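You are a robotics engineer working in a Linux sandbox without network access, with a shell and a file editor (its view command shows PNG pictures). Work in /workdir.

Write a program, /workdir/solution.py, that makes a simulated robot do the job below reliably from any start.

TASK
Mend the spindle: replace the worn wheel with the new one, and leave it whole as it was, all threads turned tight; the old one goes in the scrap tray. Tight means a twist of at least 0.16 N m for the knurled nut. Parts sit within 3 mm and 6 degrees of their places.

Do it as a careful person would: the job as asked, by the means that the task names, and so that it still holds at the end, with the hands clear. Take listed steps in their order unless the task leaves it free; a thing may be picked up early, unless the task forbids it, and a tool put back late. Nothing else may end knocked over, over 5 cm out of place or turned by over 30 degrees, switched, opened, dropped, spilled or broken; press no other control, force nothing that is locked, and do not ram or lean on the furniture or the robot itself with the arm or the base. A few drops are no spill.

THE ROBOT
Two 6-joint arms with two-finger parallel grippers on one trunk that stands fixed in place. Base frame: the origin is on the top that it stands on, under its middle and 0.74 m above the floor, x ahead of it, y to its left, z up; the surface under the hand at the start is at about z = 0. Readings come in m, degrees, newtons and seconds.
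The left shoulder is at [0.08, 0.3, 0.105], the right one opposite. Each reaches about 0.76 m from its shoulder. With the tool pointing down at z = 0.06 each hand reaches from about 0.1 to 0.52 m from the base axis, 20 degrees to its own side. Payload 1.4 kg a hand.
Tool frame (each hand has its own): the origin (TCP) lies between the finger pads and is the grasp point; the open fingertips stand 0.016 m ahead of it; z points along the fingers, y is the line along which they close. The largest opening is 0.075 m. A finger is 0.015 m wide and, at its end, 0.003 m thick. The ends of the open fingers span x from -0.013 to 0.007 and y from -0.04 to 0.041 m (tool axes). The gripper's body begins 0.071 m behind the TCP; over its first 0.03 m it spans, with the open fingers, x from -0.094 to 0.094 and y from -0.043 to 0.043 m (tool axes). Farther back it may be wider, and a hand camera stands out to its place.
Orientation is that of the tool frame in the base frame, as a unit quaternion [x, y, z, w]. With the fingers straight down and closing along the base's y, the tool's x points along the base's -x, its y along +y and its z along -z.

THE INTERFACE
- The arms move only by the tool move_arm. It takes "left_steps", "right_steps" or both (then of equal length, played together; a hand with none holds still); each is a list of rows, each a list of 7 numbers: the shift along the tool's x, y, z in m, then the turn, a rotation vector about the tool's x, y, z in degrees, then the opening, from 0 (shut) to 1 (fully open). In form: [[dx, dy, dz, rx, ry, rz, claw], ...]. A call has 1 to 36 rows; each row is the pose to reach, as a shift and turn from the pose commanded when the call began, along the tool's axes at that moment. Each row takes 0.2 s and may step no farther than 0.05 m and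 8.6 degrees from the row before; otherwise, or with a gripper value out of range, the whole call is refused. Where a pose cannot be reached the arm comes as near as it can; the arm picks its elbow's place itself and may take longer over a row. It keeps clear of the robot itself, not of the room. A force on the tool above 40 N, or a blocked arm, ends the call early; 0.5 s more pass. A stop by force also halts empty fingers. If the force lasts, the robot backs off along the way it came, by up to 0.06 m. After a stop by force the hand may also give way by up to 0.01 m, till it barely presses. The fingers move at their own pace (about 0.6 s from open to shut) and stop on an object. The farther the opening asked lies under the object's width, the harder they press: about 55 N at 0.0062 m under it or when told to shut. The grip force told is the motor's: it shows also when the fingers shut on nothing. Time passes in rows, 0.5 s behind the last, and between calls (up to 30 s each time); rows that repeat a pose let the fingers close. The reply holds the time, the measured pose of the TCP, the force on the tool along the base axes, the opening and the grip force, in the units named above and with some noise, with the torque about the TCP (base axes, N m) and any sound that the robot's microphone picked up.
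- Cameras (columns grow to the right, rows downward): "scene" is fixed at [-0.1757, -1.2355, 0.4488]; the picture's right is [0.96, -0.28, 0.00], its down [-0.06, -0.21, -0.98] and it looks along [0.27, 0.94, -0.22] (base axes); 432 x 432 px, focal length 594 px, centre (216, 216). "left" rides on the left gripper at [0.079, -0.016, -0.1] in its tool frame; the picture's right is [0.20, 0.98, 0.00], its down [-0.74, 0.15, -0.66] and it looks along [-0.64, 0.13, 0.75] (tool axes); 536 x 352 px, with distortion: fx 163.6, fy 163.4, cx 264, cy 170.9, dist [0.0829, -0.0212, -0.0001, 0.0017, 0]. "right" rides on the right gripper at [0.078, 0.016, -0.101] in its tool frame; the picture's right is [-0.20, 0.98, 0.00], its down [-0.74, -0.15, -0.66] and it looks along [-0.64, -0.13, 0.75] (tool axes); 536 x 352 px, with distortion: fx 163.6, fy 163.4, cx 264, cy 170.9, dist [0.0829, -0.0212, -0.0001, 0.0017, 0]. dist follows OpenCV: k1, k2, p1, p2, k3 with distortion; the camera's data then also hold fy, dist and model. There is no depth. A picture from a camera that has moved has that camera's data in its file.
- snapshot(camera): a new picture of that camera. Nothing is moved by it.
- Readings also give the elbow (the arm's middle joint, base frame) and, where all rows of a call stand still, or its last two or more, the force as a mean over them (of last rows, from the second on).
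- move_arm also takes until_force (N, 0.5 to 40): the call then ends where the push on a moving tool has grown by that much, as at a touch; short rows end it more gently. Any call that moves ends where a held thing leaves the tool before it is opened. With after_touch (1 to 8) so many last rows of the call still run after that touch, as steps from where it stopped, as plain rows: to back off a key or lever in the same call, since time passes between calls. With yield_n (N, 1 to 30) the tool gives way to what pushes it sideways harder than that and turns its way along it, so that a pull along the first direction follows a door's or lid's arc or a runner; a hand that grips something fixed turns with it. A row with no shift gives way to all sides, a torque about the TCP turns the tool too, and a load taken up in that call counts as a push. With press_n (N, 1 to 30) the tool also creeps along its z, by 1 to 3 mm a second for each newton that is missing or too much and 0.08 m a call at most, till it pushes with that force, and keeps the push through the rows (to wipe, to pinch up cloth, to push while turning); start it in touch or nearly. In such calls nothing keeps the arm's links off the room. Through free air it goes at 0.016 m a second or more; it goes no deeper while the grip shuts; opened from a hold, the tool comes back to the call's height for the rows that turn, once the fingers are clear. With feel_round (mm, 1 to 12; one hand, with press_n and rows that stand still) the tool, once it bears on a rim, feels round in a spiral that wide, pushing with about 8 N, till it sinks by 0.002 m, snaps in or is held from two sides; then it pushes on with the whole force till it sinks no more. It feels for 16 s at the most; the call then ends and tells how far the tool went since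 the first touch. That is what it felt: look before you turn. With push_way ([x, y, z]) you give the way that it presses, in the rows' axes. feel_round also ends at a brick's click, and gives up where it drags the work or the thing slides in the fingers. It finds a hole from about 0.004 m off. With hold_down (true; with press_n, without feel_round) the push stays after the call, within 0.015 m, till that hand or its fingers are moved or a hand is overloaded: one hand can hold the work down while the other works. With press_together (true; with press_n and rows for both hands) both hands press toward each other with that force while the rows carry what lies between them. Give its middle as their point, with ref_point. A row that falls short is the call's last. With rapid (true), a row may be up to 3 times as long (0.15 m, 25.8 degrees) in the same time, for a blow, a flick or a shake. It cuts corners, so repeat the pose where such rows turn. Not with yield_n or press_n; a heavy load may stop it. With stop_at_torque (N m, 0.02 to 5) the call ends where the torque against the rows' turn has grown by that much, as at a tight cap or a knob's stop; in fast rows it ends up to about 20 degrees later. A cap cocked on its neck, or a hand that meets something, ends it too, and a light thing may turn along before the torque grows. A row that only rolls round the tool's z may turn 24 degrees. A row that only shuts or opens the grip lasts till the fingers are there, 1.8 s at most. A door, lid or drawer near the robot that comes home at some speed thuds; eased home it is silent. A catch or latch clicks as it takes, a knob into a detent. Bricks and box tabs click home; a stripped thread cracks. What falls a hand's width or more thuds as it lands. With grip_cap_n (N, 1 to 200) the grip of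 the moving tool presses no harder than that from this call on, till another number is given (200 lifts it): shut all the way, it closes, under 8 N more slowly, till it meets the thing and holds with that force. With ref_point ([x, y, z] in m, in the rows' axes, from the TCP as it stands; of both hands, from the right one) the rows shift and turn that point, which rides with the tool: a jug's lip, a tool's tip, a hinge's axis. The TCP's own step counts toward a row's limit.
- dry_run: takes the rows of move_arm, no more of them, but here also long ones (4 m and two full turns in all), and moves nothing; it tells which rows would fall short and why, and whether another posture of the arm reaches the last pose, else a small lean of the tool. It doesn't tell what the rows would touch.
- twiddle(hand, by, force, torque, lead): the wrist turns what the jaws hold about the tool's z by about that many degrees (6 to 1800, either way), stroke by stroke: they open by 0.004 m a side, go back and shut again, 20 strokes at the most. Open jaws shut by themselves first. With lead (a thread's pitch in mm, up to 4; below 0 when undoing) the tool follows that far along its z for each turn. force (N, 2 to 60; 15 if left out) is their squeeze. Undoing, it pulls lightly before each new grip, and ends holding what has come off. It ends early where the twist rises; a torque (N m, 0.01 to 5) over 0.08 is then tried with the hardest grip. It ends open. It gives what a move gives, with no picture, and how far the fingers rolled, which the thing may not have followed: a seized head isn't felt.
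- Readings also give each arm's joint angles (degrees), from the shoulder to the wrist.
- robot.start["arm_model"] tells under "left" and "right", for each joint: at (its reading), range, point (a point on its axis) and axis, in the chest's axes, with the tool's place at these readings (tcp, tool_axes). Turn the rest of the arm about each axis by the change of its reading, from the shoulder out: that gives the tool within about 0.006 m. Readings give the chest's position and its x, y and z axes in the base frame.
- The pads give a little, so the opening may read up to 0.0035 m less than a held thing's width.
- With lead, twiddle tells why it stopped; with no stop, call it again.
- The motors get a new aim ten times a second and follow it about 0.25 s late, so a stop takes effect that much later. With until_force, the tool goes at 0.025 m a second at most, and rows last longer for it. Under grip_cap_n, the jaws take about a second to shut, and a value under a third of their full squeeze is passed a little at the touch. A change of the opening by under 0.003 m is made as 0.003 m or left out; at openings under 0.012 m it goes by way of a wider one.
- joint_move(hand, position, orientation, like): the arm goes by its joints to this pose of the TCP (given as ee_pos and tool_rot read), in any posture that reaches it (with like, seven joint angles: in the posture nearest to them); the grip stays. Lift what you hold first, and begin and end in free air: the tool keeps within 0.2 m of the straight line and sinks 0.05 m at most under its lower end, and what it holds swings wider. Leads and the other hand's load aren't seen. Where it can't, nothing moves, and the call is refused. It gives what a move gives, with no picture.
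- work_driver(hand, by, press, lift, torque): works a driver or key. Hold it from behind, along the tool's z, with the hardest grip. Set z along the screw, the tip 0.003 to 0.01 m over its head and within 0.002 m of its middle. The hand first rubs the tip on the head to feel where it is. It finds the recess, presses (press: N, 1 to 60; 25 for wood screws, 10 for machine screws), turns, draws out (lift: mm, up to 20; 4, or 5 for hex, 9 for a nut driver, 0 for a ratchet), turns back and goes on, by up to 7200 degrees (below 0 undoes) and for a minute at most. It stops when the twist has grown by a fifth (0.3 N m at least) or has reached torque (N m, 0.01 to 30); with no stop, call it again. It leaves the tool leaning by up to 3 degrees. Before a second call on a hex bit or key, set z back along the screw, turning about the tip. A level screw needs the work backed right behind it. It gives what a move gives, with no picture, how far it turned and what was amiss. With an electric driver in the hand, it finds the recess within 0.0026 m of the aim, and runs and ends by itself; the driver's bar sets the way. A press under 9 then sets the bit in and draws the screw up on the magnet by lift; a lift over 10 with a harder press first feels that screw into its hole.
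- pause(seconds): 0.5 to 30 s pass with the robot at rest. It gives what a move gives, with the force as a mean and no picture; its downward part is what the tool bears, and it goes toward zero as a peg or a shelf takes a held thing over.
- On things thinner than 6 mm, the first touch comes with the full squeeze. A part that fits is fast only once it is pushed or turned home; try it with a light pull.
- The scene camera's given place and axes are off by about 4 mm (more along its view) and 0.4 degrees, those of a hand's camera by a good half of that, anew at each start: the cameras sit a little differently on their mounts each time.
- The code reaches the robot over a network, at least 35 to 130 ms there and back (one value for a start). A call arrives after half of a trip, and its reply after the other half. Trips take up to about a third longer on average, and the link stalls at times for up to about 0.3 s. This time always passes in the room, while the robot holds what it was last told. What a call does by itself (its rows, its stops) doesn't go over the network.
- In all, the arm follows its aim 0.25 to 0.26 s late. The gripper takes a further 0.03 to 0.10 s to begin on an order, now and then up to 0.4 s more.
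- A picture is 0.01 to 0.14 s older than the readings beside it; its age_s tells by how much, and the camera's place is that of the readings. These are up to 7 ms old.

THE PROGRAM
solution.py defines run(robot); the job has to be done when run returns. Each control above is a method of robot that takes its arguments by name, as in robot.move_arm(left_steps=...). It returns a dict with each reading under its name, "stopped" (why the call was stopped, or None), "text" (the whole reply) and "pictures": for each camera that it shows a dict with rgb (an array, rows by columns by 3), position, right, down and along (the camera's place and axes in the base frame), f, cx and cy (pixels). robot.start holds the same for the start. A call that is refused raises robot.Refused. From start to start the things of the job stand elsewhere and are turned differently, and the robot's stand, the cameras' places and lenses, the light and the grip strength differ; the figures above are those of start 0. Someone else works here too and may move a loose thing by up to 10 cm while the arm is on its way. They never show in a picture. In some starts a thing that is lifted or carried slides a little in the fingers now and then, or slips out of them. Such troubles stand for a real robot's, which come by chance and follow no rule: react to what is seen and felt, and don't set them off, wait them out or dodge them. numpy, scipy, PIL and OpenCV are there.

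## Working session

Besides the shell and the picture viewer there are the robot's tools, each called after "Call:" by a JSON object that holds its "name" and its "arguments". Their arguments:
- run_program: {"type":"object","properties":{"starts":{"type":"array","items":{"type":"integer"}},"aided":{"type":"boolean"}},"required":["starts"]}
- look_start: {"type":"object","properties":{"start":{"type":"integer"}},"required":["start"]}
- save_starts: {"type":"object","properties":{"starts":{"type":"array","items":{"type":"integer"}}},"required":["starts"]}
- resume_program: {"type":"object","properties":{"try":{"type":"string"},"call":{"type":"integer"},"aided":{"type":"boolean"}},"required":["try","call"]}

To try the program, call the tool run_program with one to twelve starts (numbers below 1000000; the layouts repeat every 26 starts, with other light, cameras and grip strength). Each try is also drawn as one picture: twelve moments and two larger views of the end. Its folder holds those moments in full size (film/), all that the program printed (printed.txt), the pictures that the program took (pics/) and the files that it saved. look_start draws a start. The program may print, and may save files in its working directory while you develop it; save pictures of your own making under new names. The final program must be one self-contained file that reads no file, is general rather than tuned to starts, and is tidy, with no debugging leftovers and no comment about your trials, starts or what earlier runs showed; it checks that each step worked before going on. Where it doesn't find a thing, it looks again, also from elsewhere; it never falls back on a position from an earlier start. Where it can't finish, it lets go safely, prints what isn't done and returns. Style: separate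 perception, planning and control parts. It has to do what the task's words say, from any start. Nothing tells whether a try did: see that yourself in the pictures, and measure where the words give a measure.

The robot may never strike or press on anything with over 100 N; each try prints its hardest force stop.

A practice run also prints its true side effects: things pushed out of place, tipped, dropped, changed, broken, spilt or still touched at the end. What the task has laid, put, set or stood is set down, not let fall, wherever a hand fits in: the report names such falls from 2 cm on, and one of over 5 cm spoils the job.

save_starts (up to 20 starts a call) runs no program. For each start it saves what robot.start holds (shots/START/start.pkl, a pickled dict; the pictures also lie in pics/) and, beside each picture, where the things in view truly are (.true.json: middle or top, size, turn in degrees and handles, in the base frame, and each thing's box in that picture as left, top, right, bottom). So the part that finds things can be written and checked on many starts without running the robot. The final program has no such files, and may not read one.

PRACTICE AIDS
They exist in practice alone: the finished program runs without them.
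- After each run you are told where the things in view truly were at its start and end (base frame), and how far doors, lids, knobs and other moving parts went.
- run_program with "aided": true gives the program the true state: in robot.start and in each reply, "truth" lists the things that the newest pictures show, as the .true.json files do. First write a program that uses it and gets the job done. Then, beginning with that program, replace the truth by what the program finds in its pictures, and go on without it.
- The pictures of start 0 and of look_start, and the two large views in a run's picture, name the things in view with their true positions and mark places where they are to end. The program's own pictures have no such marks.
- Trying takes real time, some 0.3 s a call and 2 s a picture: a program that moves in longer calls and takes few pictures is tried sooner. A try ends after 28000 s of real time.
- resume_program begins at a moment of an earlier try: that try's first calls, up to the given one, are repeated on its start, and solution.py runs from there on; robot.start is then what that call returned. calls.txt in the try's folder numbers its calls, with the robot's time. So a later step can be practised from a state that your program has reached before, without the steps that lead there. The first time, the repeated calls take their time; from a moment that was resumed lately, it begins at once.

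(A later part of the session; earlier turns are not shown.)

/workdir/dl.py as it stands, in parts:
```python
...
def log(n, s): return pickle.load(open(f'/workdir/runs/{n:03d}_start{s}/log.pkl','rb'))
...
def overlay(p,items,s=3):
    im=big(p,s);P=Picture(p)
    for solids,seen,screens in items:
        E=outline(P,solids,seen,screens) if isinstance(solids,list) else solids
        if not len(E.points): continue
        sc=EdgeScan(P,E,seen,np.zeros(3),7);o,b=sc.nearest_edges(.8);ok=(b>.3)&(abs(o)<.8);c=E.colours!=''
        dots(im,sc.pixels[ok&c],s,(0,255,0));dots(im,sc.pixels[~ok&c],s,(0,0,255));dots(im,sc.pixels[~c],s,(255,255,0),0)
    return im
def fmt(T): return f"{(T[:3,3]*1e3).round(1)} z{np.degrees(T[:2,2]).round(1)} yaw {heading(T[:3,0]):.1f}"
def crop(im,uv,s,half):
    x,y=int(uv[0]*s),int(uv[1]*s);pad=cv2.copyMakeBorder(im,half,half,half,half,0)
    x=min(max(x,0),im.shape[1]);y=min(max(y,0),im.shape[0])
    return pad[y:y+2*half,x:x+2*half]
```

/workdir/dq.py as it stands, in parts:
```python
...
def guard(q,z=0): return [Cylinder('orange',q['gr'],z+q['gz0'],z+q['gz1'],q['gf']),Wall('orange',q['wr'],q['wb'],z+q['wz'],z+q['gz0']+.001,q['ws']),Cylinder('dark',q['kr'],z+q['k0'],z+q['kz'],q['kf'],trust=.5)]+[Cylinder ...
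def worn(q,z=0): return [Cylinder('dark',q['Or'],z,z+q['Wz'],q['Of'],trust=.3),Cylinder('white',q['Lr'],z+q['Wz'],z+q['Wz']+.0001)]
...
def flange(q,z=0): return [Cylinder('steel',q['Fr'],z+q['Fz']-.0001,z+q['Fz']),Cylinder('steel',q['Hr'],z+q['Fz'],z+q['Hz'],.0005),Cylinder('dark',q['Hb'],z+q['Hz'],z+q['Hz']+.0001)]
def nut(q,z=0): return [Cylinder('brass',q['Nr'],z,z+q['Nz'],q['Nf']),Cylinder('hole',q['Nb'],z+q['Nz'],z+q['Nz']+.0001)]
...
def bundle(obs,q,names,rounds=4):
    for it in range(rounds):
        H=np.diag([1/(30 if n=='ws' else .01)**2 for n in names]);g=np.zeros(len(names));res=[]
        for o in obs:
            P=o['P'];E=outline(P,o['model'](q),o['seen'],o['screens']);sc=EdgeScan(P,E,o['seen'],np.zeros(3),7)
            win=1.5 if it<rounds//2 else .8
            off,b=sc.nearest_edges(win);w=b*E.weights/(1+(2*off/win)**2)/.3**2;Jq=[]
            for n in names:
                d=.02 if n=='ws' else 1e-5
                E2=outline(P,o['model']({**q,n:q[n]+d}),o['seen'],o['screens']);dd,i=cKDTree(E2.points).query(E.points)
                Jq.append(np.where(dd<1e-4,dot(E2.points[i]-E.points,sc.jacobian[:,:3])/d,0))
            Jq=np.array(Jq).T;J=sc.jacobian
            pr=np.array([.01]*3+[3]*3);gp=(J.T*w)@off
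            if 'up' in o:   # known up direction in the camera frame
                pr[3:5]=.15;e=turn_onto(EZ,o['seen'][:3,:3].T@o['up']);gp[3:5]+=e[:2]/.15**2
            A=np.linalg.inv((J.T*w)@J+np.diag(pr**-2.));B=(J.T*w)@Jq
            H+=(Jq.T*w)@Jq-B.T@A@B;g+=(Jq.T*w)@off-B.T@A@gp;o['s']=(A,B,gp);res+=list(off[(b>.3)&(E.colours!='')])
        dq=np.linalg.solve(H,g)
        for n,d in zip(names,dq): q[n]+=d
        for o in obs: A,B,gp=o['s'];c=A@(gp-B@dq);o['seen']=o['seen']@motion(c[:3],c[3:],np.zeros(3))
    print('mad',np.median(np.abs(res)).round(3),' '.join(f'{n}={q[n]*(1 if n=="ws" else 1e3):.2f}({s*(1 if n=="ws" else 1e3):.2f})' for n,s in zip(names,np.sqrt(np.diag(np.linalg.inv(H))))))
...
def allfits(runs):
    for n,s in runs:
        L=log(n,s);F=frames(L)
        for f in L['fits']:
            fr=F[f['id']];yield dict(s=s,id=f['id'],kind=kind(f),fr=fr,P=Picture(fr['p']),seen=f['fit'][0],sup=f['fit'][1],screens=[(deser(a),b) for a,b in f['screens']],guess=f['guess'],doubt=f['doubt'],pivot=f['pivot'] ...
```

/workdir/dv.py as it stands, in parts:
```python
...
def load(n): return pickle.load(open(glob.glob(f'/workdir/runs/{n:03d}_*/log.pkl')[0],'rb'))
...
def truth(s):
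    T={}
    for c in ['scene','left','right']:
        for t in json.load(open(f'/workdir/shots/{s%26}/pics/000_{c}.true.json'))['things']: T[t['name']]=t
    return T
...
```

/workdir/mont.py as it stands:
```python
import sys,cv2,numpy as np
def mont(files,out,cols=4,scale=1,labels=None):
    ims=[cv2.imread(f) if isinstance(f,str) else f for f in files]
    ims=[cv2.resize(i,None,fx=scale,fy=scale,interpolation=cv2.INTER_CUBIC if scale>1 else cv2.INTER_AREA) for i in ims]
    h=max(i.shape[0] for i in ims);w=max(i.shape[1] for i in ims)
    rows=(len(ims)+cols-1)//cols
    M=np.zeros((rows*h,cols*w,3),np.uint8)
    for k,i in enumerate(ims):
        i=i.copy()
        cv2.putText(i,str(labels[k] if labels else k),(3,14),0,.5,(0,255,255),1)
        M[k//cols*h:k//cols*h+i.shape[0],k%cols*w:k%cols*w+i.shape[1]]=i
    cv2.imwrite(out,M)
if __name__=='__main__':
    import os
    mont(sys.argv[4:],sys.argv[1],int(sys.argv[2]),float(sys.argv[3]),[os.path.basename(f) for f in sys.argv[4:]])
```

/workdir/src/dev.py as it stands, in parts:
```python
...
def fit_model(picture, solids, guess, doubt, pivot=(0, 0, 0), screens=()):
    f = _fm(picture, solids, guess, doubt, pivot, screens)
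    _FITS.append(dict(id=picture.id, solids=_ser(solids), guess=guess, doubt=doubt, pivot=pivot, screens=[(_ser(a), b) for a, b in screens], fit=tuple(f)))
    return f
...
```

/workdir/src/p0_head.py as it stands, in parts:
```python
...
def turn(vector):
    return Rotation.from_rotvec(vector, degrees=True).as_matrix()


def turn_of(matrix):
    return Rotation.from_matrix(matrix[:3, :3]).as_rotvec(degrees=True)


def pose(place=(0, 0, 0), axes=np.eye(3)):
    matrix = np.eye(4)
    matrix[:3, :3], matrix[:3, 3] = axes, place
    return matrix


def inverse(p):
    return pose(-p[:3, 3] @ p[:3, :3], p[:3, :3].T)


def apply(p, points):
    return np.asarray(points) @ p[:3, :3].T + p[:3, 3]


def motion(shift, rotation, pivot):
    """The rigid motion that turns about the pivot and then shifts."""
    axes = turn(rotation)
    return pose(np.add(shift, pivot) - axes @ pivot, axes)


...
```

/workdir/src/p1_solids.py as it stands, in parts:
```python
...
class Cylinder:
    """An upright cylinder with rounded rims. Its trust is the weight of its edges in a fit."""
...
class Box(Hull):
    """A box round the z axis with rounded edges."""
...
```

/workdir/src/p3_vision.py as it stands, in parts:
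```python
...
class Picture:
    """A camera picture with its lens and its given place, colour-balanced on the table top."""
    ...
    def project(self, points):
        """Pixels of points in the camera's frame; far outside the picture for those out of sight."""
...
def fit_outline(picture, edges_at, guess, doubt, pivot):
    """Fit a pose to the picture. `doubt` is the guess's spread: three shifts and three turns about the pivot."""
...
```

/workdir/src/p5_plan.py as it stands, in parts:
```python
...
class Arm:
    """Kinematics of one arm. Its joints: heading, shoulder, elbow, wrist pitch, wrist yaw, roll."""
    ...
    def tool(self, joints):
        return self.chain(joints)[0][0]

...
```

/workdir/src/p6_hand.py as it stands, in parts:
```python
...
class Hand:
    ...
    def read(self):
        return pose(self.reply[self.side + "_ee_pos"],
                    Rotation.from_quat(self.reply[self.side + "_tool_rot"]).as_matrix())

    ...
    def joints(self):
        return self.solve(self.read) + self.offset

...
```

View /workdir/v/a.png

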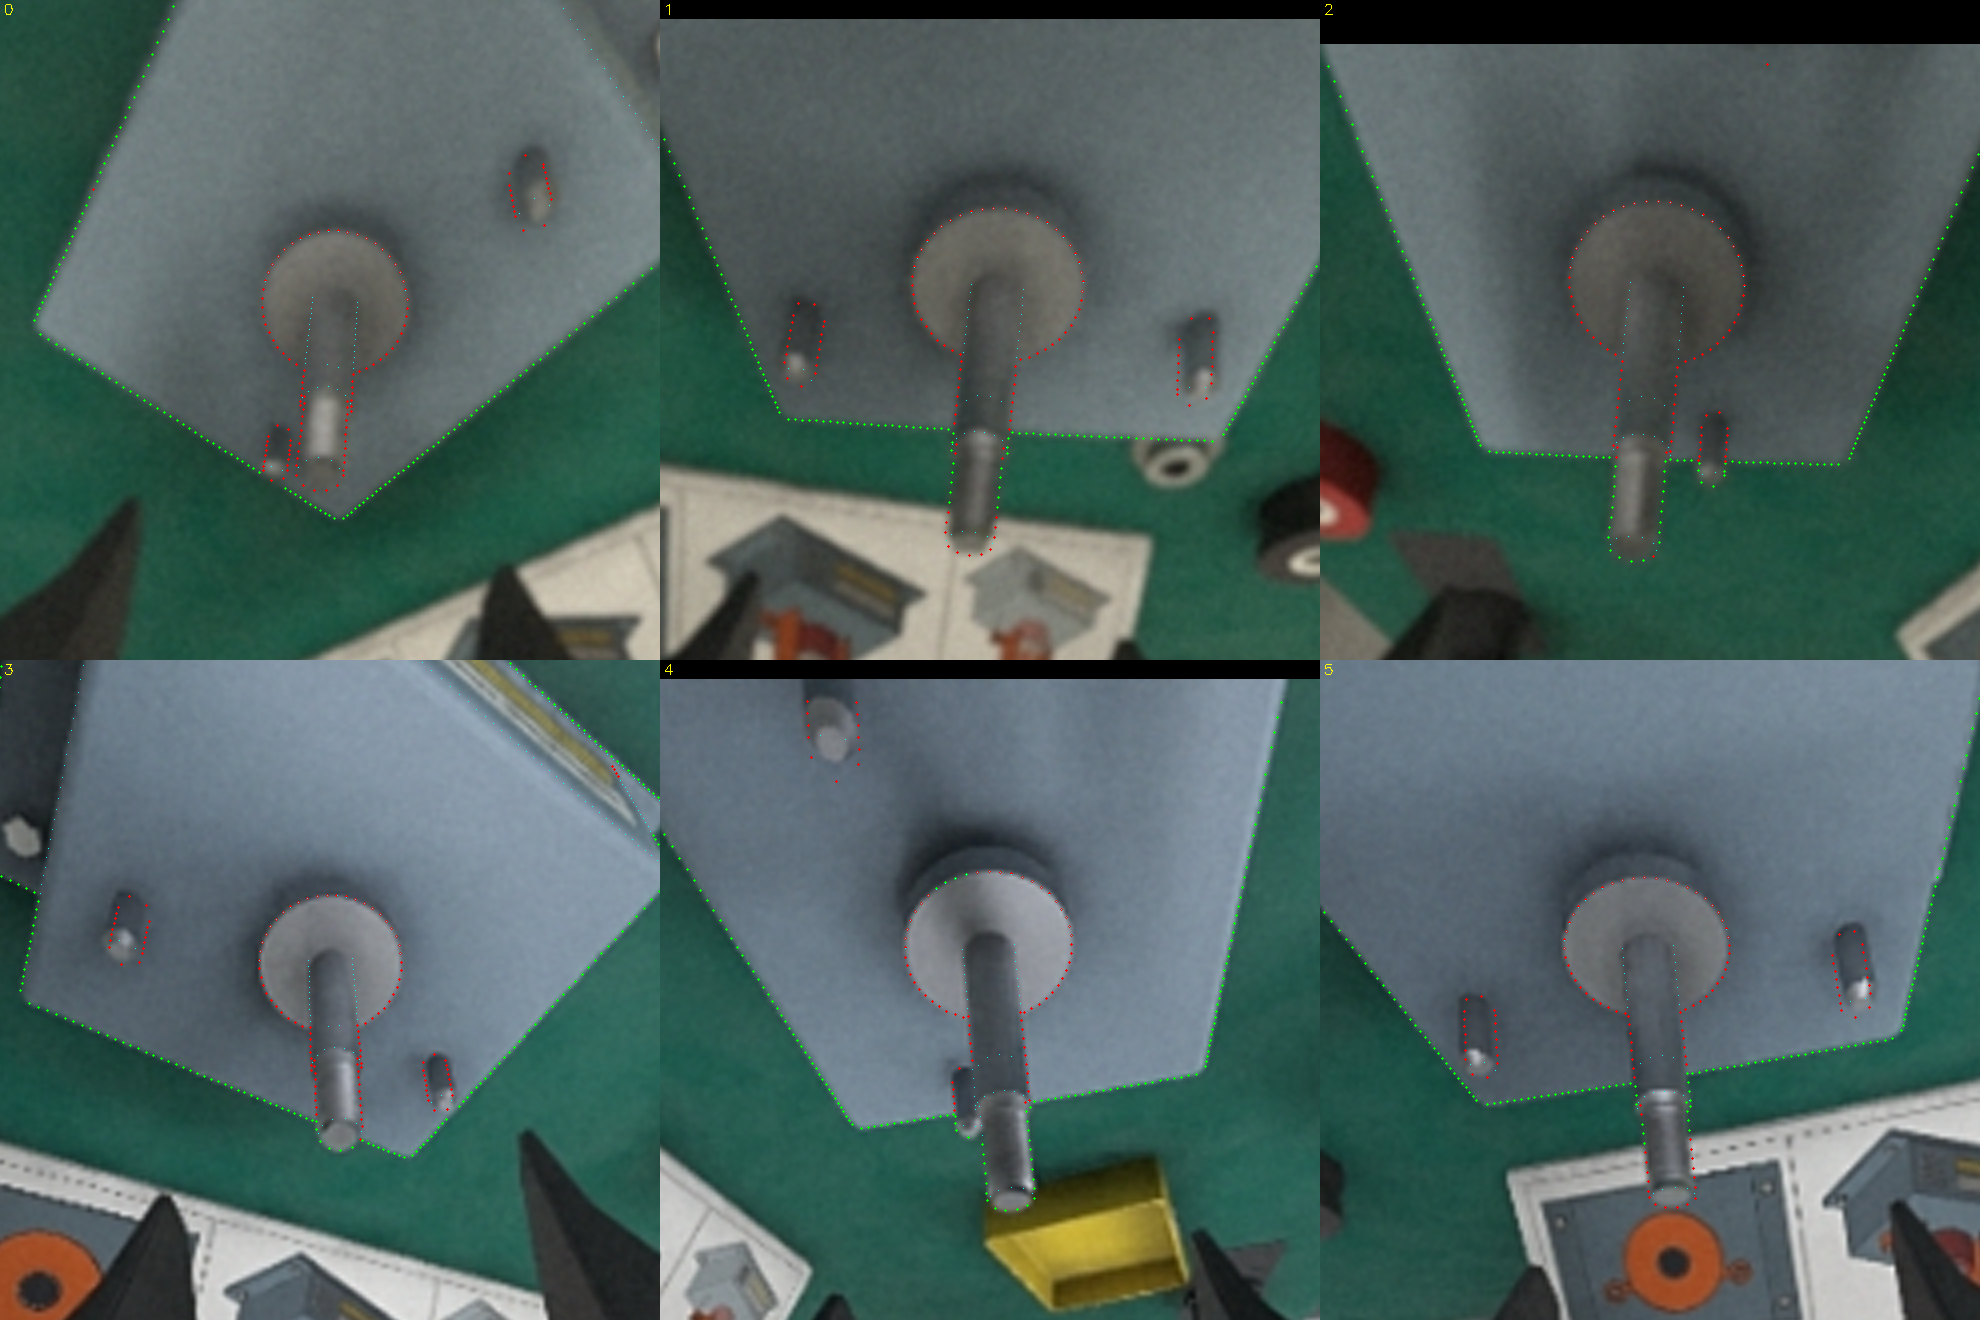

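```bash
cd /workdir && sed -i "s/o\['s'\]=(A,B,gp)/o['S']=(A,B,gp)/; s/A,B,gp=o\['s'\]/A,B,gp=o['S']/" dq.py && cat > t5.py <<'EOF'
from dq import *
Q=pickle.load(open('Q.pkl','rb'))
def housing(q,t=1): return [Box('housing',q['bx'],q['by'],-.01,q['bz'],q['bf']),Box('housing',q['fx'],q['fy'],0,q['fz'],.0005,trust=.6),
   Cylinder('housing',q['Cr'],q['C0'],q['Cz'],trust=3*t),Cylinder('housing',q['s1'],.06,q['sz'],trust=t),Cylinder('housing',q['s2'],.1,q['st'],q['sf'],trust=t)]+[Cylinder('housing',q['pr'],.06,q['pz'],q['pf'],(q['ex'],s*q['ey']),trust=0) for s in(-1,1)]
A=list(allfits([(7,s) for s in (1,6,13,20)]))
M={'H0':lambda q:housing(q),'H1':lambda q:housing(q)+worn(q,.074),'H3':lambda q:housing(q)+worn(q,.074)+flange(q,.106),'H9':lambda q:housing(q)+worn(q,.074)+flange(q,.106)+nut(q,.12)+guard(q,.064),
 'H4':lambda q:housing(q)+worn(q,.074)+flange(q,.106)+nut(q,.12),'guard':guard,'nut':nut,'flange':flange,'worn':worn}
rng=np.random.default_rng(0);ims=[];lab=[]
nm={'guard':'wheel guard','nut':'knurled nut','flange':'wheel flange','worn':'worn wheel'}
for i,a in sorted(enumerate(A),key=lambda t:t[1]['kind']):
    if a['kind'][0]=='H': continue
    sol=M[a['kind']](Q);held=i+1<len(A) and A[i+1]['id']==a['id']
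    fs=[fit_model(a['P'],sol,a['seen']@motion(rng.normal(size=3)*.0015,rng.normal(size=3)*2,np.zeros(3)),[.002]*3+[4]*3,a['pivot'],a['screens']) for _ in range(4)]
    if held:
        h=A[i+1];H=fit_model(a['P'],M[h['kind']](Q),h['seen'],h['doubt'],h['pivot'],h['screens']);W=inverse(H.seen)
    else: W=inverse(a['guess'])
    T=np.array([W@f.seen for f in fs]);t=[v for k,v in a['fr']['truth'].items() if a['kind'] in k]
    print(a['kind'],a['s'],a['id'][0],'held' if held else 'table',np.round([f.support for f in fs],2),fmt(T.mean(0))[:-9],'sd',(T[:,:3,3].std(0)*1e3).round(1),np.degrees(T[:,:2,2].std(0)).round(1),(round(H.support,2),t[0]['centre'],t[0]['foot_top_z'][0],t[0]['tilt']) if held and t else '')
    if a['kind'] in('flange','nut') : ims.append(crop(overlay(a['fr']['p'],[(sol,fs[0].seen,a['screens'])],5),a['P'].project(apply(a['seen'],[0,0,.007])),5,150));lab.append(f"{a['s']}:{a['id'][0]}")
mont(ims,'v/a.png',6,1,lab)
EOF
time python3 t5.py
```

```text
flange 1 150 held [0.64 0.64 0.65 0.65] [ -0.2   0.3 106.7] z[ 0.6 -0.2 sd [0.1 0.1 0.2] [0.1 0.1] (np.float64(0.75), [0.2, -0.07, 0.114], 0.106, 0)
flange 1 152 held [0.45 0.44 0.45 0.45] [ -0.5  -0.7 146.5] z[0.7 0.2 sd [0.2 0.3 0.3] [0.3 0.1] (np.float64(0.75), [0.2, -0.071, 0.153], 0.146, 0)
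flange 1 164 table [0.94 0.94 0.96 0.93] [1.  0.3 0.1] z[-1.7 -0.3 sd [0.2 0.2 0.3] [0.2 0.2] 
flange 6 154 held [0.62 0.63 0.62 0.62] [ -0.3   0.4 106.4] z[1. 0. sd [0.  0.1 0.1] [0.1 0.2] (np.float64(0.84), [0.2, 0.03, 0.113], 0.106, 0)
flange 6 156 held [0.72 0.75 0.75 0.72] [ -0.7   2.1 148.1] z[-0.1 -0.1 sd [0.1 0.1 0.1] [0.2 0.2] (np.float64(0.81), [0.2, 0.031, 0.154], 0.147, 0)
flange 6 168 table [0.98 0.99 0.99 0.99] [ 1.5 -0.6 -1.4] z[ 0.6 -3.1 sd [0.1 0.1 0.1] [0.2 0.2] 
flange 13 149 held [0.71 0.74 0.74 0.74] [  0.6   0.6 105.9] z[0.8 0.4] sd [0.2 0.1 0.2] [0.2 0.1] (np.float64(0.87), [0.2, -0.17, 0.113], 0.106, 0)
flange 13 151 held [0.61 0.6  0.61 0.6 ] [  1.7   1.3 144.8] z[0.2 0.2] sd [0.1 0.1 0.1] [0.3 0.2] (np.float64(0.77), [0.201, -0.169, 0.152], 0.145, 0)
flange 13 162 table [1. 1. 1. 1.] [0.2 0.3 0.2] z[-0.5 -0.7 sd [0.1 0.1 0.1] [0.1 0.2] 
flange 20 153 held [0.67 0.68 0.68 0.67] [ -0.   -0.2 106. ] z[ 0.1 -0.5] sd [0.1 0.1 0. ] [0.3 0.2] (np.float64(0.82), [0.2, -0.02, 0.113], 0.106, 0)
flange 20 155 held [0.69 0.69 0.7  0.69] [ -0.4  -1.2 145.3] z[ 0.4 -0.4] sd [0.1 0.1 0.1] [0.2 0.1] (np.float64(0.78), [0.2, -0.021, 0.152], 0.145, 0)
flange 20 167 table [0.99 0.98 0.98 0.97] [ 1.5  1.4 -1.9] z[-0.3  2.2] sd [0.1 0.1 0.1] [0.1 0.1] 
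guard 1 11 held [0.69 0.68 0.7  0.69] [ 0.7 -0.4 64.2] z[-0.2 -0.4] sd [0.  0.  0.1] [0.  0.1] (np.float64(0.82), [0.2, -0.07, 0.117], 0.064, 0)
guard 1 13 held [0.79 0.79 0.8  0.79] [ -1.3  -1.9 146.3] z[-0.   0.2] sd [0. 0. 0.] [0. 0.] (np.float64(0.65), [0.198, -0.071, 0.198], 0.145, 0)
guard 1 24 table [0.85 0.85 0.85 0.85] [-0.9 -3.5 -3.3] z[-2.5  0.3 sd [0. 0. 0.] [0. 0.] 
guard 6 11 held [0.77 0.77 0.77 0.77] [ 0.6 -0.5 63.8] z[-0.7  0.  sd [0.  0.  0.1] [0.  0.1] (np.float64(0.9), [0.199, 0.03, 0.117], 0.064, 0)
guard 6 13 held [0.78 0.78 0.8  0.78] [ -2.3   2.9 143.5] z[-0.6 -0.5 sd [0. 0. 0.] [0. 0.] (np.float64(0.61), [0.197, 0.032, 0.196], 0.143, 1)
guard 6 27 table [0.84 0.84 0.84 0.84] [ 0.3  0.7 -0.7] z[-1.3 -0.8 sd [0. 0. 0.] [0. 0.] 
guard 13 13 held [0.7  0.69 0.7  0.7 ] [-0.   0.2 64.5] z[ 0.  -0.4] sd [0. 0. 0.] [0. 0.] (np.float64(0.85), [0.2, -0.17, 0.117], 0.064, 0)
guard 13 15 held [0.83 0.83 0.83 0.68] [ -0.8   0.2 145.7] z[-0.2 -0.1] sd [0.2 0.  0. ] [0.7 0.3] (np.float64(0.63), [0.199, -0.17, 0.198], 0.145, 1)
guard 13 25 table [0.85 0.85 0.85 0.85] [-1.4 -0.8 -0.8] z[-1.2 -0.4 sd [0. 0. 0.] [0. 0.] 
guard 20 14 held [0.73 0.72 0.73 0.72] [ 0.4 -0.7 64.6] z[ 0.1 -0.4] sd [0. 0. 0.] [0. 0.] (np.float64(0.88), [0.2, -0.02, 0.117], 0.064, 0)
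guard 20 16 held [0.75 0.75 0.75 0.75] [ -1.   -2.1 145.6] z[0.3 0.3] sd [0. 0. 0.] [0. 0.] (np.float64(0.64), [0.199, -0.021, 0.197], 0.144, 1)
guard 20 28 table [0.86 0.87 0.87 0.87] [ 0.1  0.  -0.7] z[-1.4 -0.3] sd [0. 0. 0.] [0. 0.] 
nut 1 128 held [0.75 0.76 0.75 0.79] [ -1.9   0.1 134.3] z[ 0.  -0.7]  sd [0.1 0.3 0.2] [0.2 0.4] (np.float64(0.92), [0.199, -0.072, 0.143], 0.136, 1)
nut 1 130 held [0.94 0.95 0.97 0.94] [ -2.1   1.  144.6] z[ 0.1 -0.4] sd [0.2 0.2 0.2] [0.3 0.2] (np.float64(0.8), [0.197, -0.07, 0.152], 0.145, 1)
nut 1 142 table [0.9 0.9 0.9 0.9] [-0.8 -0.7 -4.3] z[-2.3  2.8 sd [0.2 0.1 0.2] [0.3 0.4] 
nut 6 131 held [0.73 0.75 0.77 0.75] [  0.9   1.3 135.1] z[-1.6 -0.3] sd [0.4 0.1 0.3] [0.2 0.4] (np.float64(0.86), [0.199, 0.031, 0.143], 0.136, 1)
nut 6 133 held [0.9  0.9  0.86 0.88] [  4.6  -1.6 143.2] z[-1.4  1.4]  sd [0.1 0.2 0.2] [0.2 0.2] (np.float64(0.84), [0.203, 0.031, 0.152], 0.145, 0)
nut 6 146 table [0.82 0.82 0.85 0.84] [-0.8  0.8  0.4] z[-1.2 -2.8] sd [0.1 0.  0.2] [0.1 0.1] 
nut 13 129 held [0.79 0.74 0.77 0.78] [  1.    0.9 134.9] z[ 0.4 -0.3]  sd [0.  0.6 0.5] [0.5 0.8] (np.float64(0.92), [0.201, -0.17, 0.142], 0.135, 0)
nut 13 131 held [0.91 0.91 0.91 0.9 ] [ -0.3   2.4 145.5] z[-0.3 -1. ] sd [0.2 0.1 0.2] [0.2 0.2] (np.float64(0.82), [0.199, -0.168, 0.153], 0.146, 1)
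nut 13 141 table [0.91 0.91 0.91 0.92] [ 0.4 -0.4 -3.2] z[-4.1  2.2 sd [0.1 0.1 0.1] [0.2 0.2] 
nut 20 132 held [0.79 0.83 0.81 0.84] [ -0.4   0.9 134.8] z[ 0.8 -2.1]  sd [0.2 0.3 0.3] [0.4 0.1] (np.float64(0.93), [0.2, -0.02, 0.142], 0.135, 1)
nut 20 134 held [0.99 0.97 0.97 0.97] [ -1.5  -0.3 144.6] z[-1.6 -0.3] sd [0. 0. 0.] [0.1 0.1] (np.float64(0.82), [0.198, -0.021, 0.152], 0.145, 1)
nut 20 146 table [0.8  0.8  0.81 0.83] [ 1.9 -0.9 -3.1] z[-3.8  0.2 sd [0.4 0.  0.4] [0.3 0.2] 
worn 1 171 held [0.13 0.12 0.12 0.13] [-0.4 -0.6 74.7] z[0.1 0.9] sd [0.1 0.2 0.1] [0.1 0.1] (np.float64(0.79), [0.2, -0.07, 0.09], 0.074, 0)
worn 1 173 held [0.34 0.34 0.34 0.33] [ -1.   -2.2 146.5] z[0.2 0.6] sd [0.1 0.1 0.1] [0.1 0.1] (np.float64(0.97), [0.199, -0.071, 0.162], 0.146, 0)
worn 1 180 table [0.99 0.99 0.99 0.99] [  0.2  -1.3 -15.3] z[-2.8 -0.3] sd [0.1 0.  0.1] [0. 0.] 
worn 6 177 held [0.11 0.1  0.1  0.1 ] [-0.4  1.2 74.4] z[-2.5 -0.8] sd [1.  1.3 0.7] [2.4 1.1] (np.float64(0.75), [0.2, 0.03, 0.09], 0.074, 0)
worn 6 179 held [0.48 0.48 0.48 0.47] [ -0.7   1.7 145.4] z[-0.3 -0.5] sd [0.1 0.1 0.1] [0. 0.] (np.float64(0.99), [0.199, 0.032, 0.162], 0.145, 0)
worn 6 191 table [0.97 0.97 0.97 0.97] [-0.8  0.2  0. ] z[-0.3  0.5 sd [0.1 0.1 0.1] [0.1 0.1] 
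worn 13 172 held [0.14 0.14 0.14 0.14] [-0.9 -0.1 74.1] z[-0.6 -0.2 sd [0.3 0.4 0.2] [0.1 0.1] (np.float64(0.83), [0.2, -0.17, 0.09], 0.074, 0)
worn 13 174 held [0.35 0.34 0.34 0.35] [  1.1   1.  145.1] z[-0.2  0.4 sd [0.1 0.1 0.1] [0.2 0.1] (np.float64(0.98), [0.201, -0.169, 0.161], 0.144, 0)
worn 13 184 table [0.99 0.99 0.99 0.99] [-2.  -0.3 -0.1] z[-0.3 -0.8] sd [0.  0.1 0.1] [0.1 0.1] 
worn 20 177 held [0.14 0.15 0.15 0.14] [-0.   0.  73.6] z[-0.1 -0.5 sd [0.2 0.5 0.3] [0.2 0.2] (np.float64(0.69), [0.2, -0.02, 0.09], 0.074, 0)
worn 20 179 held [0.32 0.33 0.33 0.32] [ -2.1  -3.5 144.7] z[-0.1  0.4 sd [0. 0. 0.] [0.1 0.1] (np.float64(1.0), [0.198, -0.023, 0.16], 0.144, 0)
worn 20 191 table [0.79 0.8  0.79 0.77] [ 0.8  0.2 -0.3] z[-0.3 -0.1 sd [0.2 0.3 0.2] [0.1 0.1] 
real	0m11.975s
user	0m21.443s
sys	0m1.088s
```

View /workdir/v/a.png

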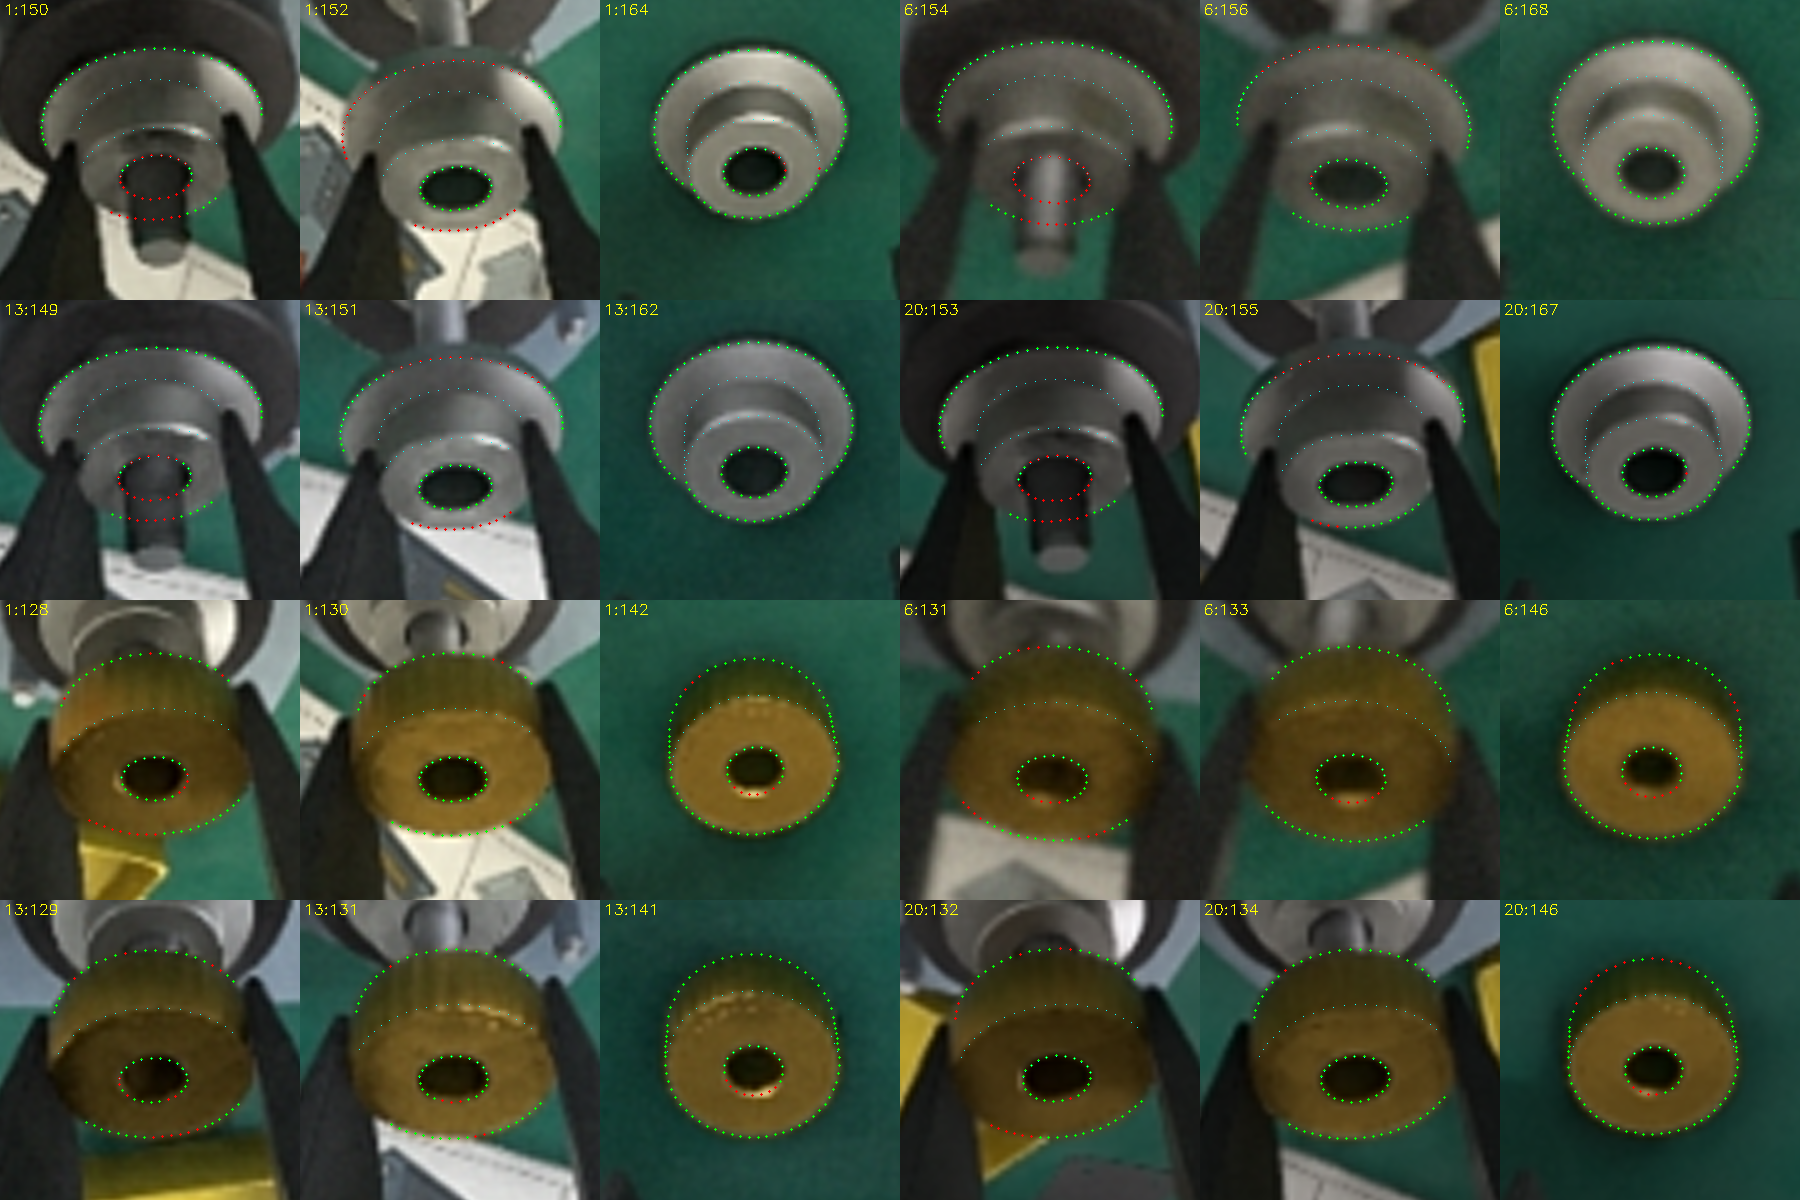

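```bash
cd /workdir && cat > t6.py <<'EOF'
from dq import *
from scipy.optimize import least_squares
exec(open('src/x1.py').read().split('def shifted')[0])
for s in (1,6,13,20):
    L=log(7,s);st=L['log'][0]['r'];A=[a for a in allfits([(7,s)])]
    side=A[0]['id'][1];arm=Arm(st['arm_model'][side],st['chest position'])
    rd=lambda r:pose(r[side+'_ee_pos'],Rotation.from_quat(r[side+'_tool_rot']).as_matrix())
    P0=Picture(st['pictures'][side]);m=inverse(rd(st))@P0.given
    m=inverse(fit_outline(P0,finger_outline,inverse(m),[.003]*3+[.25]*3,m[:3,3]).seen)
    c=truth(s)['wheel guard']['centre'];S=pose([c[0],c[1],0]);D=[];Tb=[]
    for a in A:
        q=arm.joints(rd(a['fr']['st']))
        if a['kind'][0]=='H': D.append((q,S@inverse(m@a['seen']),a['id'][0]))
        elif len(a['screens'])==1 and a['doubt'][0]==.004:
            t=[v for k,v in a['fr']['truth'].items() if k in('wheel guard','knurled nut','wheel flange','worn wheel') and a['kind'] in k]
            if t: Tb.append((q,(m@a['seen'])[:3,3],np.array(t[0]['centre'])*[1,1,0]))
    for name,mask in (('joints',[1]*6+[0]*9),('joints+tool shift',[1]*9+[0]*6),('joints+tool6',[1]*12+[0]*3),('joints+base',[1]*6+[0]*6+[1]*3),('tool6',[0]*6+[1]*6+[0]*3)):
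        mask=np.array(mask)
        def T(q,x): return pose(x[12:]/1e3)@arm.tool(q+x[:6])@pose(x[6:9]/1e3,turn(x[9:12]))
        def res(x,split=False):
            x=x*mask;r=np.array([np.r_[(T(q,x)-t)[:3,3]*1e3,turn_of(T(q,x)@inverse(t))*2] for q,t,_ in D]);r2=np.array([(apply(T(q,x),p)-t)*1e3 for q,p,t in Tb])
            return (r,r2) if split else np.r_[r.ravel(),x*.2]
        x=least_squares(res,np.zeros(15)).x*mask;r,r2=res(x,1)
        print(s,name.ljust(18),'rms',np.sqrt((r**2).mean(0)).round(1),'max',np.abs(r[:,:3]).max().round(1),'table',np.linalg.norm(r2,axis=1).round(0),x[mask>0].round(1))
EOF
python3 t6.py
```

```text
1 joints             rms [1.  0.9 0.5 0.6 0.6 0.4] max 1.9 table [7. 6. 6. 7.] [ 0.5 -0.5  1.1 -0.2 -0.2  2.2]
1 joints+tool shift  rms [0.8 0.6 0.6 0.6 0.6 0.4] max 1.9 table [7. 6. 6. 7.] [ 0.4 -0.2  0.7 -0.1 -0.1  2.1  1.6  0.2  0.2]
1 joints+tool6       rms [0.8 0.6 0.6 0.5 0.6 0.4] max 1.9 table [7. 6. 6. 7.] [ 0.3 -0.2  0.7 -0.1  0.   1.3  1.6  0.8  0.1  0.2 -0.   0.7]
1 joints+base        rms [0.9 0.9 0.5 0.5 0.6 0.4] max 1.7 table [11.  7.  6. 10.] [ 0.1  0.   0.3  0.  -0.1  1.8 -2.9 -0.9 -1.4]
1 tool6              rms [1.3 1.3 0.6 0.6 0.7 0.4] max 3.6 table [8. 6. 5. 7.] [4.4 2.6 1.8 0.1 0.3 1.7]
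6 joints             rms [1.2 0.8 0.9 0.7 0.7 0.4] max 3.1 table [10.  8.  5.  7.] [ 0.8 -1.2  2.  -1.4 -4.4  1.7]
6 joints+tool shift  rms [0.8 0.6 1.  0.8 0.7 0.4] max 2.5 table [10.  9.  5.  8.] [ 0.6 -1.   1.1 -0.8 -4.4  1.4  2.2  0.9  2.2]
6 joints+tool6       rms [0.8 0.6 0.9 0.6 0.6 0.4] max 2.4 table [10.  8.  5.  7.] [ 0.8 -0.8  0.9 -0.5 -4.8  1.3  2.2  1.2  2.2 -0.6 -0.1  0.4]
6 joints+base        rms [1.1 0.7 0.5 0.6 0.7 0.4] max 2.3 table [10.  7.  3.  5.] [ 1.9  0.2 -0.3 -0.4 -4.7  2.7 -8.3  2.5 -3.7]
6 tool6              rms [3.5 4.3 1.7 3.7 3.3 0.8] max 10.2 table [6. 7. 3. 7.] [ 1.8 -6.4  2.3  3.1 -1.3  0.9]
13 joints             rms [1.7 0.9 0.9 0.5 0.7 0.5] max 6.9 table [22. 18. 17. 15.] [ 1.2 -2.6  1.2 -1.3  1.1  3.2]
13 joints+tool shift  rms [1.  0.7 1.  0.6 0.7 0.4] max 3.8 table [24. 19. 18. 16.] [ 1.6 -2.5  2.6 -2.8  0.9  3.7 -0.4 -1.5 -6.8]
13 joints+tool6       rms [1.  0.7 0.9 0.5 0.7 0.4] max 3.6 table [23. 19. 18. 16.] [ 1.5 -2.7  2.8 -3.   1.1  1.7 -0.5 -0.2 -7.   0.3  0.2  1.9]
13 joints+base        rms [1.1 0.8 0.4 0.5 0.7 0.4] max 3.9 table [1. 3. 2. 2.] [ -0.1  -0.3  -0.4  -2.    1.3   2.1 -10.9  -3.8  -0.9]
13 tool6              rms [3.6 2.7 1.2 2.2 2.5 0.5] max 9.0 table [22. 16. 14. 12.] [ 1.5  7.9 -3.4 -1.6 -2.   2.3]
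20 joints             rms [1.2 0.8 0.5 0.7 0.5 0.4] max 2.3 table [6. 5. 3. 3.] [ 2.4 -1.   0.6 -0.9 -4.7  6. ]
20 joints+tool shift  rms [0.7 0.6 0.6 0.7 0.5 0.4] max 2.0 table [5. 5. 2. 3.] [ 2.5 -0.6  0.1 -0.7 -4.8  6.1  1.9 -0.8  0.1]
20 joints+tool6       rms [0.7 0.6 0.6 0.6 0.5 0.4] max 2.0 table [6. 5. 2. 3.] [ 2.4 -0.4 -0.1 -0.5 -4.5  3.5  1.8  1.3 -0.1  0.3 -0.4  2.5]
20 joints+base        rms [1.  0.9 0.3 0.6 0.6 0.4] max 2.2 table [4. 5. 1. 2.] [ 1.6 -0.2 -0.2 -0.9 -4.5  5.3 -5.6 -1.  -0. ]
20 tool6              rms [1.1 0.9 1.3 3.6 3.1 0.7] max 3.8 table [9. 6. 5. 3.] [-0.7  4.1 -1.6  3.2 -1.8  3.8]
```

```bash
cd /workdir && grep EXTRA runs/007_start1/notes.txt | cut -c1-600; python3 - <<'EOF'
from dl import *
L=log(7,1)
for e in L['log']:
    if 'meet' in e['r']['text']: print({k:v for k,v in e['r'].items() if k not in('truth','pictures')})
for s in range(26):
    T=truth(s);g=lambda n:(T[n]['centre'][:2],T[n]['yaw']+90) if n in T else None
    print(s,g('wheel guard'),'leaf',g('leaflet'),'tray',g('scrap tray'),'new',g('new wheel'))
EOF
grep stroke runs/007_start6/notes.txt | cut -c1-160 | sed -n '1,3p;17,20p'; tail -5 runs/007_start6/calls.txt
```

```text
[175 319s] EXTRA ["right hand out of reach, approached as far as the arm can: row 3 (row 3: the arm would meet the robot's body; short by 0.005 m and 0.0 degrees)"]
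{'stopped': None, 'text': "clock: 318.9\nleft_ee_pos: [0.2482, 0.369, 0.2106]\nleft_tool_rot: [-0.171, 0.97, 0.031, 0.17]\nleft_wrist_force: [1.1, 0.2, 0.3]\nleft_wrist_torque: [0.01, 0.02, -0.03]\nleft_width: 0.0749\nleft_gripper_force: 0.0\nleft_joint angles: [-20.1, -20.3, 0.0, 101.0, 79.5, 90.0, -0.1]\nleft_elbow: [-0.0071, 0.2751, 0.353]\nright_ee_pos: [0.0927, -0.4979, 0.0449]\nright_tool_rot: [0.62, 0.765, -0.116, 0.131]\nright_wrist_force: [-0.2, -0.6, 0.2]\nright_wrist_torque: [0.01, -0.01, -0.02]\nright_width: 0.0525\nright_gripper_force: 51.4\nright_joint angles: [-80.0, -23.5, 0.0, 141.4, 42.0, 90.2, -1.9]\nright_elbow: [0.0451, -0.216, 0.347]\nright hand out of reach, approached as far as the arm can: row 3 (row 3: the arm would meet the robot's body; short by 0.005 m and 0.0 degrees)\nright joints allow a turn about the tool's z of: [130.0, -130.0]\nchest position: [0.0, -0.0, 0.105]\nchest axes: [[1.0, 0.0, 0.0], [0.0, 1.0, 0.0], [0.0, 0.0, 1.0]]", 'clock': 318.9, 'left_ee_pos': [0.2482, 0.369, 0.2106], 'left_tool_rot': [-0.171, 0.97, 0.031, 0.17], 'left_wrist_force': [1.1, 0.2, 0.3], 'left_wrist_torque': [0.01, 0.02, -0.03], 'left_width': 0.0749, 'left_gripper_force': 0.0, 'left_joint angles': [-20.1, -20.3, 0.0, 101.0, 79.5, 90.0, -0.1], 'left_elbow': [-0.0071, 0.2751, 0.353], 'right_ee_pos': [0.0927, -0.4979, 0.0449], 'right_tool_rot': [0.62, 0.765, -0.116, 0.131], 'right_wrist_force': [-0.2, -0.6, 0.2], 'right_wrist_torque': [0.01, -0.01, -0.02], 'right_width': 0.0525, 'right_gripper_force': 51.4, 'right_joint angles': [-80.0, -23.5, 0.0, 141.4, 42.0, 90.2, -1.9], 'right_elbow': [0.0451, -0.216, 0.347], 'right hand out of reach, approached as far as the arm can': "row 3 (row 3: the arm would meet the robot's body; short by 0.005 m and 0.0 degrees)", "right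 joints allow a turn about the tool's z of": [130.0, -130.0], 'chest position': [0.0, -0.0, 0.105], 'chest axes': [[1.0, 0.0, 0.0], [0.0, 1.0, 0.0], [0.0, 0.0, 1.0]]}
0 ([0.2, -0.17], 0.0) leaf ([0.391, -0.245], 5.0) tray ([0.136, 0.083], 0.0) new ([0.228, -0.289], 104.0)
1 ([0.2, -0.07], 0.0) leaf ([0.419, -0.002], 0.0) tray ([0.197, 0.185], -11.0) new ([0.294, -0.287], -13.0)
2 ([0.2, -0.07], 0.0) leaf ([0.474, -0.009], -1.0) tray ([0.185, 0.134], 12.0) new ([0.166, -0.238], 96.0)
3 ([0.2, -0.17], 0.0) leaf ([0.487, -0.186], -11.0) tray ([0.122, 0.056], -2.0) new ([0.234, -0.323], 246.0)
4 ([0.2, -0.07], 0.0) leaf ([0.494, -0.047], -9.0) tray ([0.123, 0.105], 7.0) new ([0.258, -0.197], 192.0)
5 ([0.2, -0.07], 0.0) leaf ([0.415, -0.074], 1.0) tray ([0.193, 0.19], 11.0) new ([0.192, -0.216], 177.0)
6 ([0.2, 0.03], 0.0) leaf ([0.487, -0.104], -8.0) tray ([0.241, 0.243], 41.0) new ([0.026, -0.131], 34.0)
7 ([0.2, -0.17], 0.0) leaf ([0.459, -0.083], -3.0) tray ([0.215, 0.075], 39.0) new ([0.168, -0.435], 65.0)
8 ([0.2, -0.07], 0.0) leaf ([0.462, -0.077], -1.0) tray ([0.186, 0.22], -10.0) new ([0.246, -0.272], 263.0)
9 ([0.2, -0.17], 0.0) leaf ([0.449, -0.185], -3.0) tray ([0.283, 0.134], -6.0) new ([0.118, -0.457], 43.0)
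10 ([0.2, 0.08], 0.0) leaf ([0.459, 0.146], -4.0) tray ([0.24, 0.309], 18.0) new ([0.27, -0.081], -77.0)
11 ([0.2, -0.07], 0.0) leaf ([0.459, -0.188], 1.0) tray ([0.235, 0.181], 34.0) new ([0.304, -0.131], 23.0)
12 ([0.2, -0.17], 0.0) leaf ([0.427, -0.105], 2.0) tray ([0.149, 0.059], 4.0) new ([0.173, -0.482], 236.0)
13 ([0.2, -0.17], 0.0) leaf ([0.484, -0.078], 2.0) tray ([0.176, 0.129], 12.0) new ([0.249, -0.339], -69.0)
14 ([0.2, -0.17], 0.0) leaf ([0.429, -0.143], -1.0) tray ([0.163, 0.1], -6.0) new ([0.225, -0.373], 2.0)
15 ([0.2, -0.17], 0.0) leaf ([0.429, -0.094], 4.0) tray ([0.2, 0.055], 18.0) new ([0.21, -0.377], 247.0)
16 ([0.15, -0.02], 0.0) leaf ([0.361, -0.112], -6.0) tray ([0.267, 0.262], 39.0) new ([0.151, -0.248], 170.0)
17 ([0.2, -0.07], 0.0) leaf ([0.451, -0.052], 1.0) tray ([0.244, 0.244], -14.0) new ([0.247, -0.2], 15.0)
18 ([0.2, 0.03], 0.0) leaf ([0.395, -0.096], 1.0) tray ([0.268, 0.26], 10.0) new ([0.142, -0.17], 82.0)
19 ([0.2, -0.07], 0.0) leaf ([0.49, 0.013], -9.0) tray ([0.231, 0.223], 19.0) new ([0.094, -0.094], -67.0)
20 ([0.2, -0.02], 0.0) leaf ([0.472, 0.097], 14.0) tray ([0.194, 0.172], -22.0) new ([0.212, -0.169], 215.0)
21 ([0.2, -0.07], 0.0) leaf ([0.46, -0.167], 16.0) tray ([0.217, 0.181], -29.0) new ([0.178, -0.221], 177.0)
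22 ([0.2, -0.17], 0.0) leaf ([0.446, -0.204], 0.0) tray ([0.183, 0.056], -1.0) new ([0.183, -0.359], 45.0)
23 ([0.2, -0.17], 0.0) leaf ([0.419, -0.083], -2.0) tray ([0.152, 0.047], 1.0) new ([0.229, -0.405], 143.0)
24 ([0.2, -0.17], 0.0) leaf ([0.464, -0.268], -3.0) tray ([0.342, 0.087], 24.0) new ([0.177, -0.456], 84.0)
25 ([0.2, 0.08], 0.0) leaf ([0.491, -0.033], -1.0) tray ([0.332, 0.31], -11.0) new ([0.107, 0.071], -34.0)
[35 51s] stroke 0 True 0.0326 [1.4, 2.1, 0.0] [-0.25, 0.15, -0.05] pull 0.0 [1.4, 2.1, 0.0]
[39 61s] stroke 1 True 0.0326 [0.6, -0.1, 2.1] [0.14, 0.18, -0.04] pull 0.0 [0.6, -0.1, 2.1]
[43 72s] stroke 2 True 0.0326 [1.3, 0.8, 0.3] [0.08, 0.17, -0.05] pull 0.0 [1.3, 0.8, 0.3]
[117 232s] stroke 16 True 0.0326 [0.3, 1.2, 0.2] [0.17, -0.05, -0.08] pull 0.4 [-1.7, 4.3, -7.2]
[123 245s] stroke 17 True 0.0326 [1.8, 0.0, 3.2] [-0.06, 0.23, -0.09] pull 0.3 [0.6, 3.1, -5.0]
[130 258s] stroke 18 True 0.0326 [0.8, 1.2, 0.4] [-0.06, 0.02, -0.03] pull 6.9 [0.0, 0.9, -2.4]
193 332.6 s snapshot
194 335.5 s move_arm
195 335.6 s snapshot
196 339.8 s move_arm
197 339.9 s snapshot
```

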